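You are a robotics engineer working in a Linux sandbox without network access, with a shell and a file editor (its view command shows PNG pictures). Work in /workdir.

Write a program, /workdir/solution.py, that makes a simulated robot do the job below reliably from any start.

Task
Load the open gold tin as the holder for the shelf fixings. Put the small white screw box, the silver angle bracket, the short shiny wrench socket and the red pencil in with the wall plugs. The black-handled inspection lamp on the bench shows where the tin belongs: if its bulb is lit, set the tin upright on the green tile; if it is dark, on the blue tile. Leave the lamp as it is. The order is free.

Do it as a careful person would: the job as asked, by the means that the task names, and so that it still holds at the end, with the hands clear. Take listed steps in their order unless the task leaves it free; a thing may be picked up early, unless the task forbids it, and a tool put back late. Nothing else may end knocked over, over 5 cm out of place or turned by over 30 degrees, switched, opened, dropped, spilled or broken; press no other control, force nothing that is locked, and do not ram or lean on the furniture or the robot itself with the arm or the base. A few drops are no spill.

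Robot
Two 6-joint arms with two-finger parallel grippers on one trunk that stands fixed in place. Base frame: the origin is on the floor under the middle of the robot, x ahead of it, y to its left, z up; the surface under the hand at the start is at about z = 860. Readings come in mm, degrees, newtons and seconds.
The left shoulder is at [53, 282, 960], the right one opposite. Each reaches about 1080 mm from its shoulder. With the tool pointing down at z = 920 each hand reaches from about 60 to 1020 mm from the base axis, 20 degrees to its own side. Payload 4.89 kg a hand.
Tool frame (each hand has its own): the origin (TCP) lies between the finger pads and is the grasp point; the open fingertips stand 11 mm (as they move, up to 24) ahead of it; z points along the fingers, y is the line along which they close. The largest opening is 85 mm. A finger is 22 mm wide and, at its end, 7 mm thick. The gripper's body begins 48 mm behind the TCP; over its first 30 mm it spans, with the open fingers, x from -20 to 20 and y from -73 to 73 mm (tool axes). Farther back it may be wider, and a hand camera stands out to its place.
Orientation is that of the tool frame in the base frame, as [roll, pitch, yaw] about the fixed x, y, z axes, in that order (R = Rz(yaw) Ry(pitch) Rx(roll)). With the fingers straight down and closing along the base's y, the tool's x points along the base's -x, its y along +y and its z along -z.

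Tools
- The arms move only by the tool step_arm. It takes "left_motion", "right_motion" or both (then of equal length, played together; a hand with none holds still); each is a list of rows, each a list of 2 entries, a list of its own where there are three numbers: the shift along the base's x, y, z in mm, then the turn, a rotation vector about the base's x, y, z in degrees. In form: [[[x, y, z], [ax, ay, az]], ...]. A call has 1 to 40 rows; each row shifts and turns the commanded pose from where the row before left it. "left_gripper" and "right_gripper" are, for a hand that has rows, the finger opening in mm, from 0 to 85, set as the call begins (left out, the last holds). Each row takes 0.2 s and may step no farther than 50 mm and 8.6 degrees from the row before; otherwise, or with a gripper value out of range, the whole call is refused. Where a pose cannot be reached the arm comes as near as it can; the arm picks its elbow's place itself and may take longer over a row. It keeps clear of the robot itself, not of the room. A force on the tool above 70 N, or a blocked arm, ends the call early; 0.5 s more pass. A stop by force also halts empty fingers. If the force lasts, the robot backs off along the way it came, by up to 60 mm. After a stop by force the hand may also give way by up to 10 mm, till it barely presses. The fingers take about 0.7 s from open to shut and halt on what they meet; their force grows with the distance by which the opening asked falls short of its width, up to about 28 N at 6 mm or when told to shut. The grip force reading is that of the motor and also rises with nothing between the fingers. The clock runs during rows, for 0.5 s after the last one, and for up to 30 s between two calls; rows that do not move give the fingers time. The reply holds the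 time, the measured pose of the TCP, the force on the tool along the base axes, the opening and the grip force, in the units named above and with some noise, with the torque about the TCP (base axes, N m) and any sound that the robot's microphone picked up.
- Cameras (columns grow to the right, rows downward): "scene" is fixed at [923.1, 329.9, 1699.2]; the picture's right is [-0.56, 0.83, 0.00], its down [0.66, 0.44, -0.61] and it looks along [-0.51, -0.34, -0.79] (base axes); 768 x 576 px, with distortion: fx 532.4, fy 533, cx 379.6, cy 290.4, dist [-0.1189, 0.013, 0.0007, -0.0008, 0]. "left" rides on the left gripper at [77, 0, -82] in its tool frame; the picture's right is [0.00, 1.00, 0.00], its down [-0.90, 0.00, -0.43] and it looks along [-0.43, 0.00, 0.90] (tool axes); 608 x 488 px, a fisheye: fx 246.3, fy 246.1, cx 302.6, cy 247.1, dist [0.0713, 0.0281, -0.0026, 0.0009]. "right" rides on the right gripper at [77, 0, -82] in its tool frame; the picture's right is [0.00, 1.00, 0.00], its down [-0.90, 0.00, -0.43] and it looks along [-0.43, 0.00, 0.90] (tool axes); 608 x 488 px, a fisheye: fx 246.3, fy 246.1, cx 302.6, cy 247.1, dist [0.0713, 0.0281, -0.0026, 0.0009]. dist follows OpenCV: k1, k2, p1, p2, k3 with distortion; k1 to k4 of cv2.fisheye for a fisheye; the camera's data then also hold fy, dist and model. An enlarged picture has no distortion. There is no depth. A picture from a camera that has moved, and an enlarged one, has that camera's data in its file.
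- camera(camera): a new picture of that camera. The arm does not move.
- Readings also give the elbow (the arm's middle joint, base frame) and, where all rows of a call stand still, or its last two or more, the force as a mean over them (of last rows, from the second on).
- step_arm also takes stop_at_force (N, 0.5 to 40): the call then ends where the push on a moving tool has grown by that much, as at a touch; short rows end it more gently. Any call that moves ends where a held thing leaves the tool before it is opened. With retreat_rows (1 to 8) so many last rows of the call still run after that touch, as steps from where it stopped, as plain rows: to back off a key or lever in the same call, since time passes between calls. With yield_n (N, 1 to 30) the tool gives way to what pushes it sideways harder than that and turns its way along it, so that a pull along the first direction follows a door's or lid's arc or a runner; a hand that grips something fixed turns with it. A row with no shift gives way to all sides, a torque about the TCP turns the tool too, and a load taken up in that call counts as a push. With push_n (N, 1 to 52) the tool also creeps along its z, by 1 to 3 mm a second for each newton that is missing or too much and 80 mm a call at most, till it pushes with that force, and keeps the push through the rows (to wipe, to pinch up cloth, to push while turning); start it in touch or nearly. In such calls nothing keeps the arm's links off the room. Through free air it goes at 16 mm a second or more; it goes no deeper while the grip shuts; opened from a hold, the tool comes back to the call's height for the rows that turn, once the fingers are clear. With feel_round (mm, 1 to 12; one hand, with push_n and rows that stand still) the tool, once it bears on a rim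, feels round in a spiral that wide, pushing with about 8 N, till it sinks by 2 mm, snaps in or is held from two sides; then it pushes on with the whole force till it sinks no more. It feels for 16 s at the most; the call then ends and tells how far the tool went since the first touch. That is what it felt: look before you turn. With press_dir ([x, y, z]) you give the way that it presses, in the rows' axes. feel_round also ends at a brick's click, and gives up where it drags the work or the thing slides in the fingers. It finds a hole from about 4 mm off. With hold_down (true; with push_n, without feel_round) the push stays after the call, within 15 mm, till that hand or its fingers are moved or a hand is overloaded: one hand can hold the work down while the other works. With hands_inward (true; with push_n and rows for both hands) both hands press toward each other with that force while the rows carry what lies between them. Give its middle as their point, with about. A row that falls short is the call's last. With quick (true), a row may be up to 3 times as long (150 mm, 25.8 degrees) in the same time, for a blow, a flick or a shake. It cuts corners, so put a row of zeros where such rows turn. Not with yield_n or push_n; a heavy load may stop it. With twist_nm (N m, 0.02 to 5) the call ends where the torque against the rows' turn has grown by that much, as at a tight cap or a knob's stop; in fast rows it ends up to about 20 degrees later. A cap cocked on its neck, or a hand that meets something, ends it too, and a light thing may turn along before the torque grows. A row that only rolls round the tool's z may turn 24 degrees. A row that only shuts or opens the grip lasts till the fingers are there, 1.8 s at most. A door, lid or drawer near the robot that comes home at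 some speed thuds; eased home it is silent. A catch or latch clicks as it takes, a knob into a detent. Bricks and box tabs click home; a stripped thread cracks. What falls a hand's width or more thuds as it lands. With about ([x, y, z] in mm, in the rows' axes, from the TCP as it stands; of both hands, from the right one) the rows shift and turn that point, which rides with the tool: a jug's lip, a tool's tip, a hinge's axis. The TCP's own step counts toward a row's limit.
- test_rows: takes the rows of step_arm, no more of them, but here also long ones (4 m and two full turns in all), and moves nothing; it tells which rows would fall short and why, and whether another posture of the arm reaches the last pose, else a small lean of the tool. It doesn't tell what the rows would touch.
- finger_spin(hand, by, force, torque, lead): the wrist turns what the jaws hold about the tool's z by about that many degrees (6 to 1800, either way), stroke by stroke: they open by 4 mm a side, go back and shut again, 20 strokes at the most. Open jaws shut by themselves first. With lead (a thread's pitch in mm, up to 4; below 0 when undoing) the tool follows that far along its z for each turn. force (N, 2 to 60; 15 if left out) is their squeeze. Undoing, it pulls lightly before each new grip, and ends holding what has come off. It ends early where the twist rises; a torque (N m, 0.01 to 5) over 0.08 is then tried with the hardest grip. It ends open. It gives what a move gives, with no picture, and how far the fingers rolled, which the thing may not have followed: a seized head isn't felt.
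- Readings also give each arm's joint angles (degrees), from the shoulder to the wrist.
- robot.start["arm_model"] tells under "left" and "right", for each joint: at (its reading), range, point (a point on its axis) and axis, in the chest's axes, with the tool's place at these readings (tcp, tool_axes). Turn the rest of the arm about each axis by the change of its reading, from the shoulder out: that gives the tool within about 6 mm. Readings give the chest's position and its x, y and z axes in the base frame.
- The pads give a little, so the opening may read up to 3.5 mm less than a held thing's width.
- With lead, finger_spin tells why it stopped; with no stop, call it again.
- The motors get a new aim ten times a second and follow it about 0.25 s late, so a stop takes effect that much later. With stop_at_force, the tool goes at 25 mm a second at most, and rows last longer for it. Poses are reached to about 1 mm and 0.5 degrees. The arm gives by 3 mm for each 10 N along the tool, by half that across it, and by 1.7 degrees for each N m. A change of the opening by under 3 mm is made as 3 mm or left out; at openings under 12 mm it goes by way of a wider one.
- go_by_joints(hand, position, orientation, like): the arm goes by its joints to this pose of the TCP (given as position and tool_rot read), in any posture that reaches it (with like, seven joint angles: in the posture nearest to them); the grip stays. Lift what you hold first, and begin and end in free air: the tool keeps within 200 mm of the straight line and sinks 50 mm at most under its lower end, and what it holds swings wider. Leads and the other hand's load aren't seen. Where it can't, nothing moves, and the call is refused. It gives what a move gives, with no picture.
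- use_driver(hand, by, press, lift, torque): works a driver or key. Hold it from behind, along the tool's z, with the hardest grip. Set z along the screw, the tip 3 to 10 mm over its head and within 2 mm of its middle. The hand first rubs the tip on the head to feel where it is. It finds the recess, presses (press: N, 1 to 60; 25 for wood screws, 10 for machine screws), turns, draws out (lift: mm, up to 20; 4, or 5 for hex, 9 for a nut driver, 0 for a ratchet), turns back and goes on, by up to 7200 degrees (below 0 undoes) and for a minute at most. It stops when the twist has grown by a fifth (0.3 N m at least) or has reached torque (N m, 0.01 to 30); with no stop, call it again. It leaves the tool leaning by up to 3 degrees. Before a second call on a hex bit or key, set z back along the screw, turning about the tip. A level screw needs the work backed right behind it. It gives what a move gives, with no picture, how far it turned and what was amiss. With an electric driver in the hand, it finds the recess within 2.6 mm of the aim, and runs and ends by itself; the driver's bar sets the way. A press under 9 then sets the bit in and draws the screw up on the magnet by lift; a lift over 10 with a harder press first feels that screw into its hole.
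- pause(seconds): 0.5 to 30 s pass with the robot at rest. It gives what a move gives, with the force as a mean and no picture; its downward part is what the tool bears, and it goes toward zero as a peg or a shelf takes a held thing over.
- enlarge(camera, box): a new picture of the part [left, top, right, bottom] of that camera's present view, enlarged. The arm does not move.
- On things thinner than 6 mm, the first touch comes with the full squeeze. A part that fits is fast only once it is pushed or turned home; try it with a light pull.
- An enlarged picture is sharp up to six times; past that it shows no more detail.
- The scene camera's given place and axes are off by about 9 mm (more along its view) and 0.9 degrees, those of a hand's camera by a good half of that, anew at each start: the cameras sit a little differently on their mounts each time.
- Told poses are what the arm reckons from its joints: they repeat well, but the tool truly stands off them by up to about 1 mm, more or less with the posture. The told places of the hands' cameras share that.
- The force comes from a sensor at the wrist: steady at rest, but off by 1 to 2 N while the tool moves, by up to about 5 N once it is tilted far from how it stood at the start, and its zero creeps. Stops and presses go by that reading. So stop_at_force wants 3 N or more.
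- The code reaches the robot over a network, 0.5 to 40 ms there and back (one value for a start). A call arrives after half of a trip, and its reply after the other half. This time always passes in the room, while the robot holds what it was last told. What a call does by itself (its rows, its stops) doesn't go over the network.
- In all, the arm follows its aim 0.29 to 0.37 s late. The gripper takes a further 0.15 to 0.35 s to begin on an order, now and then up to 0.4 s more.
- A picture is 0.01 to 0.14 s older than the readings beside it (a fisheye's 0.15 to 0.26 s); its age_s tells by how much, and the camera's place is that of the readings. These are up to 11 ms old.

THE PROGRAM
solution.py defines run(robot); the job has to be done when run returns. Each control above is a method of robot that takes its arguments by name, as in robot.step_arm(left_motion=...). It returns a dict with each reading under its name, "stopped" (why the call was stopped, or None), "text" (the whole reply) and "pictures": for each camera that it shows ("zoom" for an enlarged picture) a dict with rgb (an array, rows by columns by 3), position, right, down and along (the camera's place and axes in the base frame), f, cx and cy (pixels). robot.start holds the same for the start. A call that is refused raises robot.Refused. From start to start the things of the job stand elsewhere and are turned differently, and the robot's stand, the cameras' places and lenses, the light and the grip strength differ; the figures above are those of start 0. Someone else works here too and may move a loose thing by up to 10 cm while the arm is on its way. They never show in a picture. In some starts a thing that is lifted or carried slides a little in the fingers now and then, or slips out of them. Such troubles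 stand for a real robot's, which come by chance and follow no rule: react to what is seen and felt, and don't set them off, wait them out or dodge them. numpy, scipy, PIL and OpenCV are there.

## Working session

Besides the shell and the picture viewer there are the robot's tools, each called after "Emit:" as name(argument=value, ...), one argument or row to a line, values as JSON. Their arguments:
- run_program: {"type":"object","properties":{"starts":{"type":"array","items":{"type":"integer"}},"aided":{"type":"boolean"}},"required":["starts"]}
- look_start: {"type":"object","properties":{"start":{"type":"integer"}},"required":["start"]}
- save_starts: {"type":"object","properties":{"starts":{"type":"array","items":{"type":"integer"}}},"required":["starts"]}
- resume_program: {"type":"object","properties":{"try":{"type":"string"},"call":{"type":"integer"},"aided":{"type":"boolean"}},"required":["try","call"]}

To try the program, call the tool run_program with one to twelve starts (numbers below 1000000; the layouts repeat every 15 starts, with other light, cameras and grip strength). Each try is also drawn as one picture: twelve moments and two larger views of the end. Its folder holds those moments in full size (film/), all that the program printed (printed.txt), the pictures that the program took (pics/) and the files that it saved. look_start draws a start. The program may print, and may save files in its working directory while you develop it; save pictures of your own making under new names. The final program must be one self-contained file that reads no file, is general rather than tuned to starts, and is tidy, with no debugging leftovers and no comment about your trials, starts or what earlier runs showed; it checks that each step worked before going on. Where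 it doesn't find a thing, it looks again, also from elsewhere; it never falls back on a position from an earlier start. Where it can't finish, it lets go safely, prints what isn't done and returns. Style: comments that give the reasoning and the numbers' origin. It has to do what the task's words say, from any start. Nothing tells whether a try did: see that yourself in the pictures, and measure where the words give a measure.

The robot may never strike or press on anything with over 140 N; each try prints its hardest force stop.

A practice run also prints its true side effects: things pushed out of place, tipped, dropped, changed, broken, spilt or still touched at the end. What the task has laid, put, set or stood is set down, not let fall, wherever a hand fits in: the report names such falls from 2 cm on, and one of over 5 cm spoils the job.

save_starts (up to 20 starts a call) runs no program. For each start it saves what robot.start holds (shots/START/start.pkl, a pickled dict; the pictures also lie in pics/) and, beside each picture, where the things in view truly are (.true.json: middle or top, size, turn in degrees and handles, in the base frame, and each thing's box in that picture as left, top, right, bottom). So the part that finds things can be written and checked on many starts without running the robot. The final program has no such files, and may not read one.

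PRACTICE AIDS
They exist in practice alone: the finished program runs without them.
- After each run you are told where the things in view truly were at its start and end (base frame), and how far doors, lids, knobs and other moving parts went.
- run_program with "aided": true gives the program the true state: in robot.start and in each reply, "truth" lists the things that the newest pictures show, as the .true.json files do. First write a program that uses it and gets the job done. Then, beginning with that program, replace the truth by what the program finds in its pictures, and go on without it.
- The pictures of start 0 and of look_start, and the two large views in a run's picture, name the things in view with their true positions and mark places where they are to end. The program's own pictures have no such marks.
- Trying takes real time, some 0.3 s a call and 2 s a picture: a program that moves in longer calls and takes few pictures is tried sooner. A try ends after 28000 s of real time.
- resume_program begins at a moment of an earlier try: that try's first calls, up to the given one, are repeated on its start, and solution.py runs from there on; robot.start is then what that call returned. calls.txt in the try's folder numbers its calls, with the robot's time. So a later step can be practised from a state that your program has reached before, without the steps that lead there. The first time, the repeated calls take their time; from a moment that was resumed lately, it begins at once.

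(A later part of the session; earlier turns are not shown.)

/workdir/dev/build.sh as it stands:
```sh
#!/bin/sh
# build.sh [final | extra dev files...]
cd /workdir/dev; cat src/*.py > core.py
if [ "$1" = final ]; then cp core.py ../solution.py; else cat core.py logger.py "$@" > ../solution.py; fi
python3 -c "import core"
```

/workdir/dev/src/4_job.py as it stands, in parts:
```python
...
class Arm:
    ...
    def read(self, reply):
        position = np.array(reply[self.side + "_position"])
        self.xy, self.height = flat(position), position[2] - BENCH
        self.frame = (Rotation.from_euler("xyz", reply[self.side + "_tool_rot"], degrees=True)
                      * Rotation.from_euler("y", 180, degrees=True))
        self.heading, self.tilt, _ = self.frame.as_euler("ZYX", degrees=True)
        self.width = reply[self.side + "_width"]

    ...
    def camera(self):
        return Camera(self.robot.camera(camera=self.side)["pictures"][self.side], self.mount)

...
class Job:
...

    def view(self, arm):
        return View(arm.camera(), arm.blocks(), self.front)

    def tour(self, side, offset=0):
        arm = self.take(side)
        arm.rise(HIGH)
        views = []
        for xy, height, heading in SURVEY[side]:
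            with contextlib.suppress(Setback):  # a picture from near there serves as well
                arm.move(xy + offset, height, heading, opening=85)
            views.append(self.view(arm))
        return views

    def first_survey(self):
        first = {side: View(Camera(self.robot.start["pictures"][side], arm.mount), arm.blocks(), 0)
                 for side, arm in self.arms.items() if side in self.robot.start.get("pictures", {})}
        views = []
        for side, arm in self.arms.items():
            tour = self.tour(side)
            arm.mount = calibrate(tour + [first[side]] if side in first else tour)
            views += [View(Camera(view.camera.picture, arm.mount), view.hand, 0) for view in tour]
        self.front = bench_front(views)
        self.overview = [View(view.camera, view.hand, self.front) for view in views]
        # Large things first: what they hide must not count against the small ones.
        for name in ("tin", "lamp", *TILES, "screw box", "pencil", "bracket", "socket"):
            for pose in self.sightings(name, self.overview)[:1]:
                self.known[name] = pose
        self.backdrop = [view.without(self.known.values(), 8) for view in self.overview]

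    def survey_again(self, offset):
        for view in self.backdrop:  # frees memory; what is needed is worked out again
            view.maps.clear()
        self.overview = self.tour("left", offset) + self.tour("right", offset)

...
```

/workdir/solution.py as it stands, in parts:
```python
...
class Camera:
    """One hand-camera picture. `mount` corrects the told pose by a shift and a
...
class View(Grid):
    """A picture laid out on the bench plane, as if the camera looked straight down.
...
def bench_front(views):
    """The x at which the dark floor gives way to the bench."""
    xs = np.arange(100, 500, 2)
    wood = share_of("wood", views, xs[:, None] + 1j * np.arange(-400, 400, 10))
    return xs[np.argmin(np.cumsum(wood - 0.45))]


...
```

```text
truly, at the end (base frame, mm): screw box middle [426.0, -289.0, 905.0], turned -53.0 degrees; toffee tin middle [461.0, -321.0, 906.0], turned -165.0 degrees; angle bracket middle [418.0, -359.0, 891.0], turned -149.0 degrees; 20 mm wrench socket middle [496.0, -291.0, 892.0], turned 47.0 degrees; carpenter's pencil middle [456.0, -337.0, 882.0], turned -29.0 degrees; wall tile middle [461.0, -320.0, 863.0], turned 8.0 degrees; wall plug middle [455.0, -361.0, 875.0], turned 133.0 degrees; wall tile middle [440.0, 380.0, 863.0], turned 180.0 degrees; wall plug middle [418.0, -331.0, 875.0], turned 154.0 degrees; wall plug middle [487.0, -331.0, 875.0], turned 133.0 degrees; wall plug middle [437.0, -310.0, 875.0], turned 136.0 degrees; wall plug middle [453.0, -295.0, 875.0], turned 134.0 degrees; wall plug middle [503.0, -317.0, 875.0], turned 134.0 degrees; wall plug middle [467.0, -279.0, 875.0], turned 131.0 degrees; laser measure button middle [642.0, 490.0, 891.0], slid to -0.0 (shut 0.0, open 3.0); battery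 pack middle [670.0, 670.0, 994.0], turned -90.0 degrees
truly, parts that move: stud finder button slides from 0 (shut) to 3 (open) mm: -0 at the start, -0 to -0 on the way, -0 at the end; damp meter button slides from 0 (shut) to 3 (open) mm: -0 at the start, -0 to -0 on the way, -0 at the end; board screw 3 slides from 0 (shut) to 20 (open) mm: 0 at the start, 0 to 0 on the way, 0 at the end; board screw 2 slides from 0 (shut) to 20 (open) mm: 0 at the start, 0 to 0 on the way, 0 at the end; board screw 4 slides from 0 (shut) to 20 (open) mm: 0 at the start, 0 to 0 on the way, 0 at the end; board screw 1 slides from 0 (shut) to 20 (open) mm: 0 at the start, 0 to 0 on the way, 0 at the end; battery release catch turns from 0 (shut) to 12 (open) degrees: -0 at the start, -0 to -0 on the way, -0 at the end; laser measure button slides from 0 (shut) to 3 (open) mm: -0 at the start, -0 to -0 on the way, -0 at the end
The lamp is lit: the tin belongs on the green tile.
Done: the loaded tin stands on the green tile.

start 4504: the program ran to its end; ended at 248 s after 140 calls; force stops 0; side effects: none; picture: runs/015_start4504/film.png
truly, at the start (base frame, mm): screw box middle [496.0, 266.0, 886.0], turned 164.0 degrees; toffee tin middle [473.0, 51.0, 899.0], turned 37.0 degrees; angle bracket middle [330.0, -43.0, 880.0], turned -96.0 degrees; 20 mm wrench socket middle [343.0, 215.0, 878.0], turned 53.0 degrees; carpenter's pencil middle [805.0, 267.0, 863.0], turned 76.0 degrees; wall tile middle [427.0, -200.0, 863.0], turned 3.0 degrees; wall plug middle [481.0, 9.0, 868.0], turned -25.0 degrees; wall plug middle [491.0, 29.0, 868.0], turned -25.0 degrees; wall plug middle [436.0, 30.0, 868.0], turned -25.0 degrees; wall tile middle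 [440.0, 430.0, 863.0], turned 180.0 degrees; wall plug middle [445.0, 50.0, 868.0], turned -25.0 degrees; wall plug middle [500.0, 49.0, 868.0], turned -25.0 degrees; damp meter button middle [642.0, 440.0, 891.0], slid to -0.0 (shut 0.0, open 3.0); stud finder button middle [642.0, 340.0, 891.0], slid to -0.0 (shut 0.0, open 3.0); wall plug middle [454.0, 70.0, 868.0], turned -25.0 degrees; wall plug middle [509.0, 69.0, 868.0], turned -25.0 degrees
truly, at the end (base frame, mm): screw box middle [443.0, -160.0, 906.0], turned -140.0 degrees; toffee tin middle [427.0, -199.0, 906.0], turned 39.0 degrees; angle bracket middle [370.0, -190.0, 891.0], turned -126.0 degrees; 20 mm wrench socket middle [463.0, -240.0, 892.0], turned 133.0 degrees; carpenter's pencil middle [418.0, -192.0, 884.0], turned 25.0 degrees; wall tile middle [427.0, -200.0, 863.0], turned 3.0 degrees; wall tile middle [440.0, 430.0, 863.0], turned 180.0 degrees; damp meter button middle [642.0, 440.0, 891.0], slid to -0.0 (shut 0.0, open 3.0); laser measure button middle [642.0, 540.0, 891.0], slid to -0.0 (shut 0.0, open 3.0); roller wheel middle [585.0, -630.0, 881.0], turned to 0.0 degrees (shut 0.0, open 360.0); wall plug middle [436.0, -241.0, 875.0], turned -25.0 degrees; battery release catch middle [670.0, 680.0, 996.0], turned to -0.0 degrees (shut 0.0, open 12.0); damp meter middle [646.0, 440.0, 874.0], turned -90.0 degrees; laser measure middle [650.0, 540.0, 874.0], turned -90.0 degrees; wall plug middle [391.0, -221.0, 875.0], turned -23.0 degrees; stud finder button middle [642.0, 340.0, 891.0], slid to -0.0 (shut 0.0, open 3.0)
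truly, parts that move: damp meter button slides from 0 (shut) to 3 (open) mm: -0 at the start, -0 to -0 on the way, -0 at the end; stud finder button slides from 0 (shut) to 3 (open) mm: -0 at the start, -0 to -0 on the way, -0 at the end; roller wheel turns from 0 (shut) to 360 (open) degrees: 0 at the start, 0 to 0 on the way, 0 at the end; laser measure button slides from 0 (shut) to 3 (open) mm: -0 at the start, -0 to -0 on the way, -0 at the end; battery release catch turns from 0 (shut) to 12 (open) degrees: -0 at the start, -0 to -0 on the way, -0 at the end; board screw 4 slides from 0 (shut) to 20 (open) mm: 0 at the start, 0 to 0 on the way, 0 at the end; board screw 3 slides from 0 (shut) to 20 (open) mm: 0 at the start, 0 to 0 on the way, 0 at the end; board screw 2 slides from 0 (shut) to 20 (open) mm: 0 at the start, 0 to 0 on the way, 0 at the end
The lamp is lit: the tin belongs on the green tile.
socket: the fingers did not close on it.
Done: the loaded tin stands on the green tile.

start 4505: the program ran to its end; ended at 233 s after 128 calls; force stops 0; side effects: none; picture: runs/015_start4505/film.png
truly, at the start (base frame, mm): screw box middle [488.0, -15.0, 886.0], turned 57.0 degrees; toffee tin middle [322.0, -78.0, 899.0], turned 93.0 degrees; angle bracket middle [301.0, -367.0, 880.0], turned 27.0 degrees; 20 mm wrench socket middle [381.0, 86.0, 878.0], turned -159.0 degrees; carpenter's pencil middle [434.0, 214.0, 863.0], turned -173.0 degrees; wall tile middle [490.0, -270.0, 863.0], turned -180.0 degrees; wall plug middle [327.0, -38.0, 868.0], turned 31.0 degrees; wall plug middle [338.0, -57.0, 868.0], turned 31.0 degrees; wall plug middle [350.0, -76.0, 868.0], turned 31.0 degrees; small vinyl tile middle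 [616.0, -470.0, 867.0], turned -176.0 degrees; small vinyl tile middle [618.0, -470.0, 864.0], turned -178.0 degrees; wall plug middle [284.0, -64.0, 868.0], turned 31.0 degrees; wall plug middle [361.0, -95.0, 868.0], turned 31.0 degrees; inspection lamp middle [820.0, -290.0, 989.0], turned -180.0 degrees; small vinyl tile middle [620.0, -470.0, 861.0], turned 180.0 degrees; wall plug middle [296.0, -83.0, 868.0], turned 31.0 degrees
truly, at the end (base frame, mm): screw box middle [537.0, -263.0, 907.0], turned 9.0 degrees; toffee tin middle [490.0, -271.0, 906.0], turned 94.0 degrees; angle bracket middle [469.0, -223.0, 891.0], turned 95.0 degrees; 20 mm wrench socket middle [511.0, -311.0, 892.0], turned 143.0 degrees; carpenter's pencil middle [493.0, -273.0, 882.0], turned -144.0 degrees; wall tile middle [490.0, -270.0, 863.0], turned -180.0 degrees; wall tile middle [390.0, 330.0, 863.0], turned -180.0 degrees; laser measure button middle [592.0, 440.0, 891.0], slid to -0.0 (shut 0.0, open 3.0); wall plug middle [483.0, -308.0, 875.0], turned 31.0 degrees; wall plug middle [475.0, -294.0, 875.0], turned 30.0 degrees; laser measure middle [600.0, 440.0, 874.0], turned -90.0 degrees; wall plug middle [464.0, -277.0, 875.0], turned 32.0 degrees; damp meter button middle [592.0, 340.0, 891.0], slid to -0.0 (shut 0.0, open 3.0); small vinyl tile middle [616.0, -470.0, 867.0], turned -176.0 degrees; wall plug middle [452.0, -258.0, 875.0], turned 32.0 degrees; small vinyl tile middle [618.0, -470.0, 864.0], turned -178.0 degrees
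truly, parts that move: roller wheel turns from 0 (shut) to 360 (open) degrees: 0 at the start, 0 to 0 on the way, 0 at the end; board screw 3 slides from 0 (shut) to 20 (open) mm: 0 at the start, 0 to 0 on the way, 0 at the end; board screw 4 slides from 0 (shut) to 20 (open) mm: 0 at the start, 0 to 0 on the way, 0 at the end; stud finder button slides from 0 (shut) to 3 (open) mm: -0 at the start, -0 to -0 on the way, -0 at the end; damp meter button slides from 0 (shut) to 3 (open) mm: -0 at the start, -0 to -0 on the way, -0 at the end; battery release catch turns from 0 (shut) to 12 (open) degrees: -0 at the start, -0 to -0 on the way, -0 at the end; drill trigger slides from 0 (shut) to 7 (open) mm: -0 at the start, -0 to -0 on the way, -0 at the end; board screw 2 slides from 0 (shut) to 20 (open) mm: 0 at the start, 0 to 0 on the way, 0 at the end
The lamp is lit: the tin belongs on the green tile.
Done: the loaded tin stands on the green tile.

start 4506: the program ran to its end; ended at 237 s after 132 calls; force stops 0; side effects: none; picture: runs/015_start4506/film.png
truly, at the start (base frame, mm): screw box middle [384.0, 273.0, 886.0], turned 7.0 degrees; toffee tin middle [452.0, 102.0, 899.0], turned -180.0 degrees; angle bracket middle [470.0, -309.0, 880.0], turned -24.0 degrees; 20 mm wrench socket middle [319.0, 159.0, 878.0], turned -150.0 degrees; carpenter's pencil middle [690.0, 261.0, 863.0], turned 4.0 degrees; wall tile middle [426.0, -143.0, 863.0], turned -47.0 degrees; stud finder button middle [642.0, 340.0, 891.0], slid to -0.0 (shut 0.0, open 3.0); wall plug middle [471.0, 140.0, 868.0], turned 118.0 degrees; wall tile middle [440.0, 430.0, 863.0], turned 180.0 degrees; wall plug middle [451.0, 130.0, 868.0], turned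 118.0 degrees; stud finder middle [650.0, 340.0, 874.0], turned -90.0 degrees; wall plug middle [432.0, 119.0, 868.0], turned 118.0 degrees; damp meter button middle [642.0, 440.0, 891.0], slid to -0.0 (shut 0.0, open 3.0); wall plug middle [413.0, 109.0, 868.0], turned 118.0 degrees; wall plug middle [494.0, 96.0, 868.0], turned 118.0 degrees; levelling wedge middle [660.0, 195.0, 868.0], turned 180.0 degrees
truly, at the end (base frame, mm): screw box middle [417.0, -184.0, 906.0], turned 0.0 degrees; toffee tin middle [426.0, -142.0, 906.0], turned -180.0 degrees; angle bracket middle [488.0, -160.0, 885.0], turned -53.0 degrees; 20 mm wrench socket middle [407.0, -97.0, 892.0], turned 127.0 degrees; carpenter's pencil middle [420.0, -144.0, 881.0], turned 55.0 degrees; wall tile middle [426.0, -143.0, 863.0], turned -47.0 degrees; wall tile middle [440.0, 430.0, 863.0], turned 180.0 degrees; damp meter button middle [642.0, 440.0, 891.0], slid to -0.0 (shut 0.0, open 3.0); roller wheel middle [585.0, -630.0, 881.0], turned to 0.0 degrees (shut 0.0, open 360.0); laser measure button middle [642.0, 540.0, 891.0], slid to -0.0 (shut 0.0, open 3.0); battery release catch middle [670.0, 680.0, 996.0], turned to -0.0 degrees (shut 0.0, open 12.0); damp meter middle [646.0, 440.0, 874.0], turned -90.0 degrees; laser measure middle [650.0, 540.0, 874.0], turned -90.0 degrees; stud finder button middle [642.0, 340.0, 891.0], slid to -0.0 (shut 0.0, open 3.0); battery pack middle [670.0, 720.0, 994.0], turned -90.0 degrees; sander switch middle [626.0, 720.0, 920.0], turned to -0.0 degrees (shut 0.0, open 50.0)
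truly, parts that move: stud finder button slides from 0 (shut) to 3 (open) mm: -0 at the start, -0 to -0 on the way, -0 at the end; damp meter button slides from 0 (shut) to 3 (open) mm: -0 at the start, -0 to -0 on the way, -0 at the end; roller wheel turns from 0 (shut) to 360 (open) degrees: 0 at the start, 0 to 0 on the way, 0 at the end; board screw 4 slides from 0 (shut) to 20 (open) mm: 0 at the start, 0 to 0 on the way, 0 at the end; board screw 3 slides from 0 (shut) to 20 (open) mm: 0 at the start, 0 to 0 on the way, 0 at the end; board screw 2 slides from 0 (shut) to 20 (open) mm: 0 at the start, 0 to 0 on the way, 0 at the end; board screw 1 slides from 0 (shut) to 20 (open) mm: 0 at the start, 0 to 0 on the way, 0 at the end; laser measure button slides from 0 (shut) to 3 (open) mm: -0 at the start, -0 to -0 on the way, -0 at the end
The lamp is lit: the tin belongs on the green tile.
Done: the loaded tin stands on the green tile.

start 4507: the program ran to its end; ended at 243 s after 131 calls; force stops 0; side effects: none; picture: runs/015_start4507/film.png
truly, at the start (base frame, mm): screw box middle [467.0, 273.0, 886.0], turned -31.0 degrees; toffee tin middle [330.0, 105.0, 899.0], turned -103.0 degrees; angle bracket middle [330.0, -158.0, 880.0], turned 140.0 degrees; 20 mm wrench socket middle [332.0, 295.0, 878.0], turned 81.0 degrees; carpenter's pencil middle [755.0, 172.0, 863.0], turned 102.0 degrees; wall tile middle [454.0, -172.0, 863.0], turned 179.0 degrees; wall plug middle [362.0, 81.0, 868.0], turned -165.0 degrees; wall plug middle [314.0, 68.0, 868.0], turned -165.0 degrees; stud finder button middle [592.0, 340.0, 891.0], slid to -0.0 (shut 0.0, open 3.0); wall plug middle [357.0, 102.0, 868.0], turned -165.0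 degrees; wall plug middle [308.0, 89.0, 868.0], turned -165.0 degrees; wall plug middle [351.0, 124.0, 868.0], turned -165.0 degrees; wall plug middle [303.0, 110.0, 868.0], turned -165.0 degrees; wall plug middle [345.0, 145.0, 868.0], turned -165.0 degrees; stud finder middle [600.0, 340.0, 874.0], turned -90.0 degrees; wall plug middle [297.0, 132.0, 868.0], turned -165.0 degrees
truly, at the end (base frame, mm): screw box middle [488.0, -156.0, 904.0], turned 29.0 degrees; toffee tin middle [455.0, -173.0, 906.0], turned -104.0 degrees; angle bracket middle [420.0, -227.0, 887.0], turned -156.0 degrees; 20 mm wrench socket middle [405.0, -180.0, 892.0], turned 118.0 degrees; carpenter's pencil middle [458.0, -181.0, 882.0], turned 120.0 degrees; wall tile middle [454.0, -172.0, 863.0], turned 179.0 degrees; wall tile middle [390.0, 430.0, 863.0], turned 180.0 degrees; damp meter button middle [592.0, 440.0, 891.0], slid to -0.0 (shut 0.0, open 3.0); laser measure button middle [592.0, 540.0, 891.0], slid to -0.0 (shut 0.0, open 3.0); battery release catch middle [620.0, 680.0, 996.0], turned to -0.0 degrees (shut 0.0, open 12.0); roller wheel middle [535.0, -630.0, 881.0], turned to 0.0 degrees (shut 0.0, open 360.0); damp meter middle [596.0, 440.0, 874.0], turned -90.0 degrees; laser measure middle [600.0, 540.0, 874.0], turned -90.0 degrees; stud finder button middle [592.0, 340.0, 891.0], slid to -0.0 (shut 0.0, open 3.0); battery pack middle [620.0, 720.0, 994.0], turned -90.0 degrees; small vinyl tile middle [616.0, -370.0, 867.0], turned -176.0 degrees
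truly, parts that move: stud finder button slides from 0 (shut) to 3 (open) mm: -0 at the start, -0 to -0 on the way, -0 at the end; roller wheel turns from 0 (shut) to 360 (open) degrees: 0 at the start, 0 to 0 on the way, 0 at the end; damp meter button slides from 0 (shut) to 3 (open) mm: -0 at the start, -0 to -0 on the way, -0 at the end; board screw 4 slides from 0 (shut) to 20 (open) mm: 0 at the start, 0 to 0 on the way, 0 at the end; board screw 3 slides from 0 (shut) to 20 (open) mm: 0 at the start, 0 to 0 on the way, 0 at the end; board screw 2 slides from 0 (shut) to 20 (open) mm: 0 at the start, 0 to 0 on the way, 0 at the end; board screw 1 slides from 0 (shut) to 20 (open) mm: 0 at the start, 0 to 0 on the way, 0 at the end; board screw 8 slides from 0 (shut) to 20 (open) mm: 20 at the start, 20 to 20 on the way, 20 at the end
The lamp is lit: the tin belongs on the green tile.
Done: the loaded tin stands on the green tile.

start 4508: the program ran to its end; ended at 239 s after 128 calls; force stops 0; side effects: none; picture: runs/015_start4508/film.png
truly, at the start (base frame, mm): screw box middle [412.0, 217.0, 886.0], turned -49.0 degrees; toffee tin middle [532.0, -14.0, 899.0], turned 67.0 degrees; angle bracket middle [474.0, -335.0, 880.0], turned 5.0 degrees; 20 mm wrench socket middle [353.0, -19.0, 878.0], turned 67.0 degrees; carpenter's pencil middle [771.0, 208.0, 863.0], turned -77.0 degrees; wall tile middle [540.0, -220.0, 863.0], turned -180.0 degrees; stud finder button middle [642.0, 290.0, 891.0], slid to -0.0 (shut 0.0, open 3.0); stud finder middle [650.0, 290.0, 874.0], turned -90.0 degrees; levelling wedge middle [660.0, 145.0, 868.0], turned -180.0 degrees; damp meter button middle [642.0, 390.0, 891.0], slid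 to -0.0 (shut 0.0, open 3.0); wall tile middle [440.0, 380.0, 863.0], turned -180.0 degrees; damp meter middle [646.0, 390.0, 874.0], turned -90.0 degrees; wall plug middle [554.0, 20.0, 868.0], turned 5.0 degrees; wall plug middle [504.0, 15.0, 868.0], turned 5.0 degrees; wall plug middle [510.0, -51.0, 868.0], turned 5.0 degrees; wall plug middle [556.0, -2.0, 868.0], turned 5.0 degrees
truly, at the end (base frame, mm): screw box middle [505.0, -237.0, 904.0], turned 24.0 degrees; toffee tin middle [540.0, -222.0, 906.0], turned 68.0 degrees; angle bracket middle [593.0, -231.0, 887.0], turned 10.0 degrees; 20 mm wrench socket middle [559.0, -173.0, 889.0], turned 136.0 degrees; carpenter's pencil middle [540.0, -223.0, 882.0], turned -68.0 degrees; wall tile middle [540.0, -220.0, 863.0], turned -180.0 degrees; wall tile middle [440.0, 380.0, 863.0], turned -180.0 degrees; battery gauge button middle [614.0, 690.0, 985.0], slid to -0.0 (shut 0.0, open 3.0); battery release catch middle [670.0, 630.0, 996.0], turned to -0.0 degrees (shut 0.0, open 12.0); laser measure button middle [642.0, 490.0, 891.0], slid to -0.0 (shut 0.0, open 3.0); battery pack middle [670.0, 670.0, 994.0], turned -90.0 degrees; damp meter button middle [642.0, 390.0, 891.0], slid to -0.0 (shut 0.0, open 3.0); wall plug middle [519.0, -259.0, 875.0], turned 6.0 degrees; laser measure middle [650.0, 490.0, 874.0], turned -90.0 degrees; sander switch middle [626.0, 670.0, 920.0], turned to -0.0 degrees (shut 0.0, open 50.0); damp meter middle [646.0, 390.0, 874.0], turned -90.0 degrees
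truly, parts that move: stud finder button slides from 0 (shut) to 3 (open) mm: -0 at the start, -0 to -0 on the way, -0 at the end; damp meter button slides from 0 (shut) to 3 (open) mm: -0 at the start, -0 to -0 on the way, -0 at the end; roller wheel turns from 0 (shut) to 360 (open) degrees: 0 at the start, 0 to 0 on the way, 0 at the end; board screw 3 slides from 0 (shut) to 20 (open) mm: 0 at the start, 0 to 0 on the way, 0 at the end; board screw 4 slides from 0 (shut) to 20 (open) mm: 0 at the start, 0 to 0 on the way, 0 at the end; board screw 2 slides from 0 (shut) to 20 (open) mm: 0 at the start, 0 to 0 on the way, 0 at the end; board screw 1 slides from 0 (shut) to 20 (open) mm: 0 at the start, 0 to 0 on the way, 0 at the end; battery gauge button slides from 0 (shut) to 3 (open) mm: -0 at the start, -0 to -0 on the way, -0 at the end
The lamp is lit: the tin belongs on the green tile.
Done: the loaded tin stands on the green tile.

start 4509: the program ran to its end; ended at 232 s after 127 calls; force stops 0; side effects: none; picture: runs/015_start4509/film.png
truly, at the start (base frame, mm): screw box middle [431.0, 238.0, 886.0], turned 139.0 degrees; toffee tin middle [427.0, 28.0, 899.0], turned 81.0 degrees; angle bracket middle [499.0, -132.0, 880.0], turned -82.0 degrees; 20 mm wrench socket middle [524.0, 165.0, 878.0], turned -127.0 degrees; carpenter's pencil middle [634.0, 175.0, 863.0], turned -1.0 degrees; wall tile middle [394.0, -292.0, 863.0], turned 157.0 degrees; stud finder button middle [592.0, 290.0, 891.0], slid to -0.0 (shut 0.0, open 3.0); damp meter button middle [592.0, 390.0, 891.0], slid to -0.0 (shut 0.0, open 3.0); stud finder middle [600.0, 290.0, 874.0], turned -90.0 degrees; damp meter middle [596.0, 390.0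, 874.0], turned -90.0 degrees; laser measure button middle [592.0, 490.0, 891.0], slid to -0.0 (shut 0.0, open 3.0); laser measure middle [600.0, 490.0, 874.0], turned -90.0 degrees; levelling wedge middle [610.0, 145.0, 868.0], turned -180.0 degrees; wall tile middle [390.0, 380.0, 863.0], turned -180.0 degrees; board screw 1 middle [820.0, 300.0, 932.0], slid to 0.0 (shut 0.0, open 20.0); battery release catch middle [620.0, 630.0, 996.0], turned to -0.0 degrees (shut 0.0, open 12.0)
truly, at the end (base frame, mm): screw box middle [393.0, -291.0, 911.0], turned 111.0 degrees; toffee tin middle [395.0, -292.0, 906.0], turned 81.0 degrees; angle bracket middle [374.0, -239.0, 891.0], turned 110.0 degrees; 20 mm wrench socket middle [411.0, -345.0, 883.0], turned -150.0 degrees; carpenter's pencil middle [394.0, -295.0, 882.0], turned -9.0 degrees; wall tile middle [394.0, -292.0, 863.0], turned 157.0 degrees; wall tile middle [390.0, 380.0, 863.0], turned -180.0 degrees; battery release catch middle [620.0, 630.0, 996.0], turned to -0.0 degrees (shut 0.0, open 12.0); wall plug middle [382.0, -330.0, 875.0], turned 18.0 degrees; wall plug middle [430.0, -317.0, 875.0], turned 16.0 degrees; laser measure button middle [592.0, 490.0, 891.0], slid to -0.0 (shut 0.0, open 3.0); wall plug middle [376.0, -312.0, 875.0], turned 18.0 degrees; battery pack middle [620.0, 670.0, 994.0], turned -90.0 degrees; damp meter button middle [592.0, 390.0, 891.0], slid to -0.0 (shut 0.0, open 3.0); wall plug middle [369.0, -292.0, 875.0], turned 19.0 degrees; laser measure middle [600.0, 490.0, 874.0], turned -90.0 degrees
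truly, parts that move: stud finder button slides from 0 (shut) to 3 (open) mm: -0 at the start, -0 to -0 on the way, -0 at the end; damp meter button slides from 0 (shut) to 3 (open) mm: -0 at the start, -0 to -0 on the way, -0 at the end; laser measure button slides from 0 (shut) to 3 (open) mm: -0 at the start, -0 to -0 on the way, -0 at the end; board screw 1 slides from 0 (shut) to 20 (open) mm: 0 at the start, 0 to 0 on the way, 0 at the end; battery release catch turns from 0 (shut) to 12 (open) degrees: -0 at the start, -0 to -0 on the way, -0 at the end; roller wheel turns from 0 (shut) to 360 (open) degrees: 0 at the start, 0 to 0 on the way, 0 at the end; board screw 3 slides from 0 (shut) to 20 (open) mm: 0 at the start, 0 to 0 on the way, 0 at the end; board screw 2 slides from 0 (shut) to 20 (open) mm: 0 at the start, 0 to 0 on the way, 0 at the end
The lamp is lit: the tin belongs on the green tile.
Done: the loaded tin stands on the green tile.

start 4510: the program ran to its end; ended at 263 s after 137 calls; force stops 0; side effects: none; picture: runs/015_start4510/film.png
truly, at the start (base frame, mm): screw box middle [310.0, 78.0, 886.0], turned -155.0 degrees; toffee tin middle [481.0, 15.0, 899.0], turned -12.0 degrees; angle bracket middle [396.0, -127.0, 880.0], turned 53.0 degrees; 20 mm wrench socket middle [458.0, 226.0, 878.0], turned -19.0 degrees; carpenter's pencil middle [726.0, 295.0, 863.0], turned -94.0 degrees; wall tile middle [331.0, -278.0, 863.0], turned -61.0 degrees; stud finder button middle [592.0, 290.0, 891.0], slid to -0.0 (shut 0.0, open 3.0); damp meter button middle [592.0, 390.0, 891.0], slid to -0.0 (shut 0.0, open 3.0); stud finder middle [600.0, 290.0, 874.0], turned -90.0 degrees; damp meter middle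 [596.0, 390.0, 874.0], turned -90.0 degrees; laser measure button middle [592.0, 490.0, 891.0], slid to -0.0 (shut 0.0, open 3.0); wall plug middle [455.0, -19.0, 868.0], turned -74.0 degrees; wall plug middle [476.0, -12.0, 868.0], turned -74.0 degrees; wall plug middle [497.0, -6.0, 868.0], turned -74.0 degrees; laser measure middle [600.0, 490.0, 874.0], turned -90.0 degrees; board screw 1 middle [820.0, 300.0, 932.0], slid to 0.0 (shut 0.0, open 20.0)
truly, at the end (base frame, mm): screw box middle [326.0, -322.0, 908.0], turned 164.0 degrees; toffee tin middle [330.0, -278.0, 906.0], turned -12.0 degrees; angle bracket middle [382.0, -258.0, 891.0], turned 17.0 degrees; 20 mm wrench socket middle [279.0, -282.0, 889.0], turned 25.0 degrees; carpenter's pencil middle [331.0, -281.0, 882.0], turned -62.0 degrees; wall tile middle [331.0, -278.0, 863.0], turned -61.0 degrees; wall tile middle [390.0, 380.0, 863.0], turned -180.0 degrees; battery release catch middle [620.0, 630.0, 996.0], turned to -0.0 degrees (shut 0.0, open 12.0); laser measure button middle [592.0, 490.0, 891.0], slid to -0.0 (shut 0.0, open 3.0); battery pack middle [620.0, 670.0, 994.0], turned -90.0 degrees; wall plug middle [367.0, -294.0, 875.0], turned -74.0 degrees; damp meter button middle [592.0, 390.0, 891.0], slid to -0.0 (shut 0.0, open 3.0); wall plug middle [304.0, -311.0, 875.0], turned -74.0 degrees; laser measure middle [600.0, 490.0, 874.0], turned -90.0 degrees; sander switch middle [576.0, 670.0, 920.0], turned to -0.0 degrees (shut 0.0, open 50.0); damp meter middle [596.0, 390.0, 874.0], turned -90.0 degrees
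truly, parts that move: stud finder button slides from 0 (shut) to 3 (open) mm: -0 at the start, -0 to -0 on the way, -0 at the end; damp meter button slides from 0 (shut) to 3 (open) mm: -0 at the start, -0 to -0 on the way, -0 at the end; laser measure button slides from 0 (shut) to 3 (open) mm: -0 at the start, -0 to -0 on the way, -0 at the end; board screw 1 slides from 0 (shut) to 20 (open) mm: 0 at the start, 0 to 0 on the way, 0 at the end; roller wheel turns from 0 (shut) to 360 (open) degrees: 0 at the start, 0 to 0 on the way, 0 at the end; board screw 3 slides from 0 (shut) to 20 (open) mm: 0 at the start, 0 to 0 on the way, 0 at the end; board screw 4 slides from 0 (shut) to 20 (open) mm: 0 at the start, 0 to 0 on the way, 0 at the end; board screw 2 slides from 0 (shut) to 20 (open) mm: 0 at the start, 0 to 0 on the way, 0 at the end
The lamp is lit: the tin belongs on the green tile.
socket: it is not where it was.
Done: the loaded tin stands on the green tile.

start 4511: the program ran to its end; ended at 238 s after 131 calls; force stops 0; side effects: none; picture: runs/015_start4511/film.png
truly, at the start (base frame, mm): screw box middle [328.0, 225.0, 886.0], turned -54.0 degrees; toffee tin middle [450.0, 65.0, 899.0], turned -18.0 degrees; angle bracket middle [260.0, -186.0, 880.0], turned 105.0 degrees; 20 mm wrench socket middle [275.0, 335.0, 878.0], turned 134.0 degrees; carpenter's pencil middle [704.0, 247.0, 863.0], turned 17.0 degrees; wall tile middle [400.0, -165.0, 863.0], turned -172.0 degrees; wall plug middle [442.0, 38.0, 868.0], turned -80.0 degrees; wall plug middle [420.0, 34.0, 868.0], turned -80.0 degrees; wall plug middle [464.0, 42.0, 868.0], turned -80.0 degrees; wall plug middle [485.0, 46.0, 868.0], turned -80.0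 degrees; wall plug middle [433.0, 87.0, 868.0], turned -80.0 degrees; wall plug middle [412.0, 84.0, 868.0], turned -80.0 degrees; wall plug middle [455.0, 91.0, 868.0], turned -80.0 degrees; wall plug middle [477.0, 95.0, 868.0], turned -80.0 degrees; stud finder button middle [592.0, 340.0, 891.0], slid to -0.0 (shut 0.0, open 3.0); thread tape middle [690.0, -170.0, 868.0], turned -180.0 degrees
truly, at the end (base frame, mm): screw box middle [448.0, -159.0, 907.0], turned -10.0 degrees; toffee tin middle [401.0, -165.0, 906.0], turned -18.0 degrees; angle bracket middle [372.0, -109.0, 895.0], turned 115.0 degrees; 20 mm wrench socket middle [401.0, -215.0, 892.0], turned -143.0 degrees; carpenter's pencil middle [403.0, -154.0, 887.0], turned 19.0 degrees; wall tile middle [400.0, -165.0, 863.0], turned -173.0 degrees; wall tile middle [390.0, 430.0, 863.0], turned -180.0 degrees; damp meter button middle [592.0, 440.0, 891.0], slid to -0.0 (shut 0.0, open 3.0); laser measure button middle [592.0, 540.0, 891.0], slid to -0.0 (shut 0.0, open 3.0); battery release catch middle [620.0, 680.0, 996.0], turned to -0.0 degrees (shut 0.0, open 12.0); roller wheel middle [535.0, -630.0, 881.0], turned to 0.0 degrees (shut 0.0, open 360.0); damp meter middle [596.0, 440.0, 874.0], turned -90.0 degrees; laser measure middle [600.0, 540.0, 874.0], turned -90.0 degrees; stud finder button middle [592.0, 340.0, 891.0], slid to -0.0 (shut 0.0, open 3.0); battery pack middle [620.0, 720.0, 994.0], turned -90.0 degrees; small vinyl tile middle [616.0, -370.0, 867.0], turned -176.0 degrees
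truly, parts that move: stud finder button slides from 0 (shut) to 3 (open) mm: -0 at the start, -0 to -0 on the way, -0 at the end; roller wheel turns from 0 (shut) to 360 (open) degrees: 0 at the start, 0 to 0 on the way, 0 at the end; damp meter button slides from 0 (shut) to 3 (open) mm: -0 at the start, -0 to -0 on the way, -0 at the end; board screw 4 slides from 0 (shut) to 20 (open) mm: 0 at the start, 0 to 0 on the way, 0 at the end; board screw 3 slides from 0 (shut) to 20 (open) mm: 0 at the start, 0 to 0 on the way, 0 at the end; board screw 2 slides from 0 (shut) to 20 (open) mm: 0 at the start, 0 to 0 on the way, 0 at the end; board screw 1 slides from 0 (shut) to 20 (open) mm: 0 at the start, 0 to 0 on the way, 0 at the end; board screw 8 slides from 0 (shut) to 20 (open) mm: 20 at the start, 20 to 20 on the way, 20 at the end
The lamp is lit: the tin belongs on the green tile.
Done: the loaded tin stands on the green tile.
```

View /workdir/dev/m0.png

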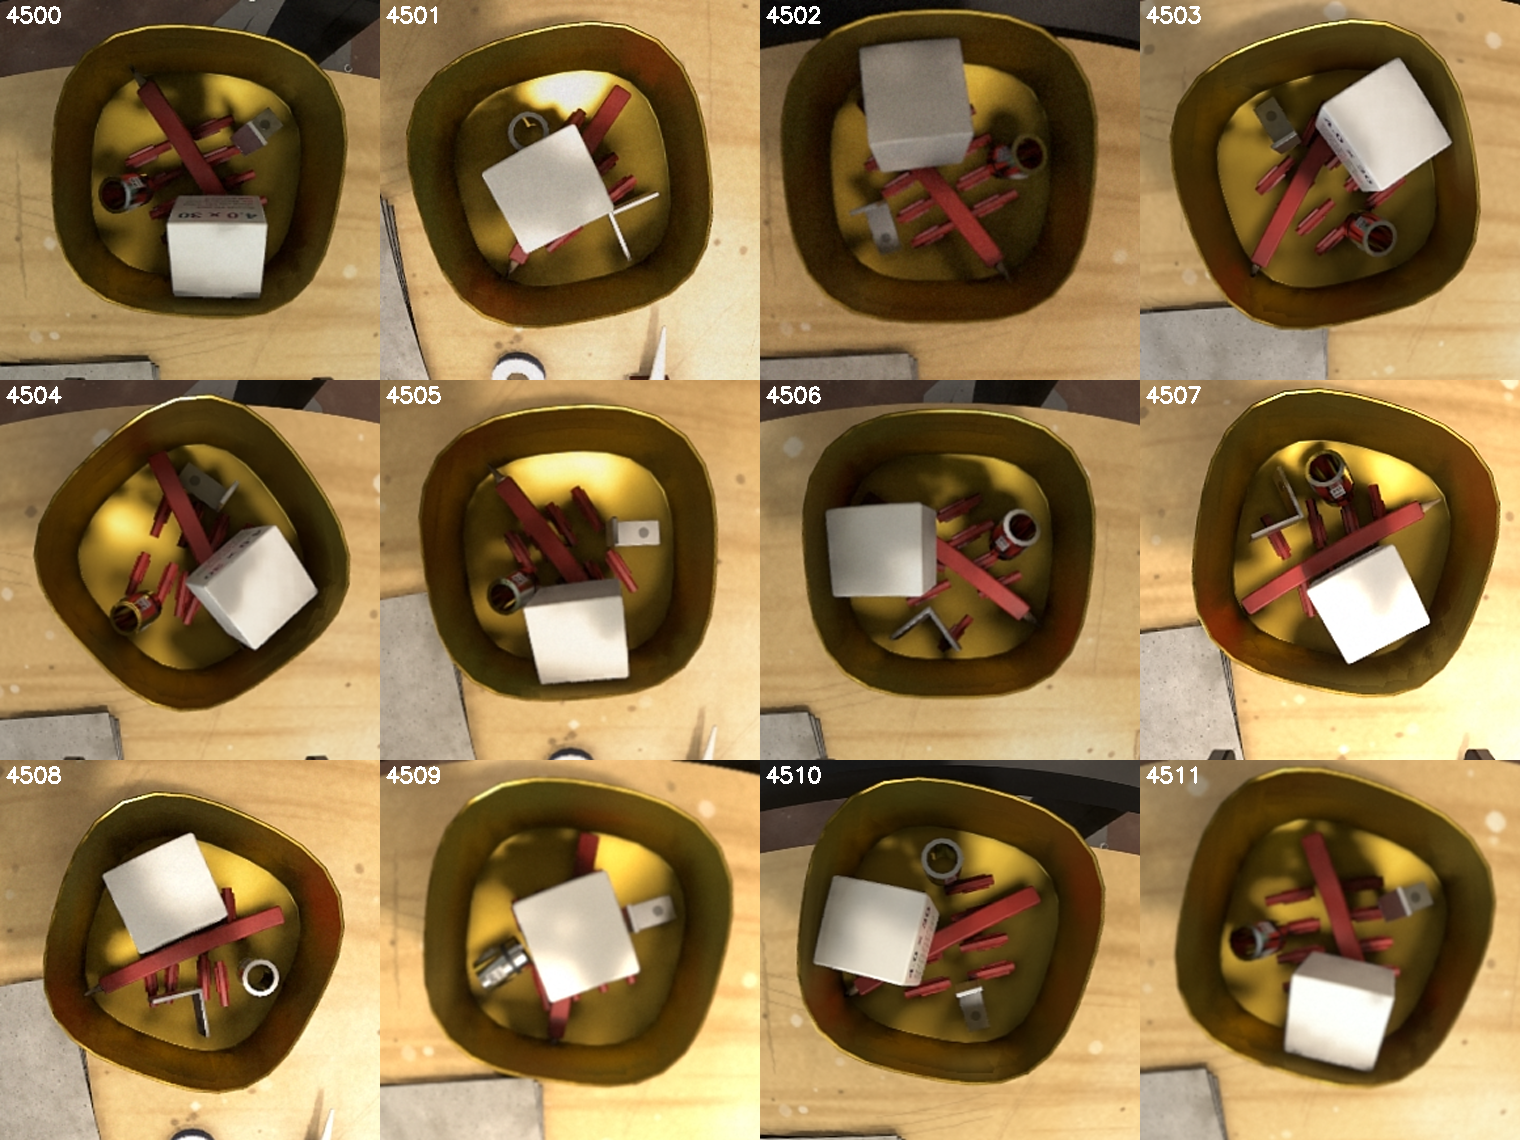

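```bash
cd /workdir/dev; cp ../solution.py good_015.py; awk 'NR%6==1' mem.txt | head -45 | column -c 160; ps -eo pid,rss,etime,args --sort=-rss | head -5 | cut -c1-150; cat /sys/kernel/mm/transparent_hugepage/enabled
```

```text
  PID   RSS     ELAPSED COMMAND
    1 14392    03:44:47 /process_api --firecracker-init --addr 0.0.0.0:2024 --max-ws-buffer-size 32768 --block-local-connections --log-vsock-port 5002
15232  3928       00:00 ps -eo pid,rss,etime,args --sort=-rss
14129  3900       12:00 sh -c for i in $(seq 1 500); do echo $(date +%T) $(free -m | awk "/Mem/{print \$3, \$7}"); sleep 5; done
always [madvise] neverbash: column: command not found
```

```bash
cd /workdir/dev; python3 - <<'E'
p='src/4_job.py'; s=open(p).read()
for a,b in (
 ("""        for view in self.backdrop:  # frees memory; what is needed is worked out again
            view.maps.clear()
""",""),
 ("""    def view(self, arm):
""","""    def view(self, arm):
        for view in self.overview + self.backdrop:  # frees memory; what is needed is worked out again
            view.maps.clear()
"""),
 ("""        views = []
        for side, arm in self.arms.items():
""","""        for side, arm in self.arms.items():
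"""),
 ("""            views += [View(Camera(view.camera.picture, arm.mount), view.hand, 0) for view in tour]
        self.front = bench_front(views)
        self.overview = [View(view.camera, view.hand, self.front) for view in views]
""","""            self.overview += [View(Camera(view.camera.picture, arm.mount), view.hand, 0) for view in tour]
        self.front = bench_front(self.overview)
        for view in self.overview:
            view.front, view.maps = self.front, {}
""")):
    assert s.count(a)==1,a; s=s.replace(a,b)
open(p,'w').write(s)
E
./build.sh final; diff good_015.py ../solution.py; md5sum ../solution.py
nohup sh -c 'for i in $(seq 1 200); do echo $(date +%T) $(free -m | awk "/Mem/{print \$3, \$7}"); sleep 5; done' > mem.txt 2>&1 &
```

```text
1066a1067,1068
>         for view in self.overview + self.backdrop:  # frees memory; what is needed is worked out again
>             view.maps.clear()
1082d1083
<         views = []
1086,1088c1087,1090
<             views += [View(Camera(view.camera.picture, arm.mount), view.hand, 0) for view in tour]
<         self.front = bench_front(views)
<         self.overview = [View(view.camera, view.hand, self.front) for view in views]
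---
>             self.overview += [View(Camera(view.camera.picture, arm.mount), view.hand, 0) for view in tour]
>         self.front = bench_front(self.overview)
>         for view in self.overview:
>             view.front, view.maps = self.front, {}
1096,1097d1097
<         for view in self.backdrop:  # frees memory; what is needed is worked out again
<             view.maps.clear()
c703dcf2c16892a7119d0e7de34622b5  ../solution.py
```

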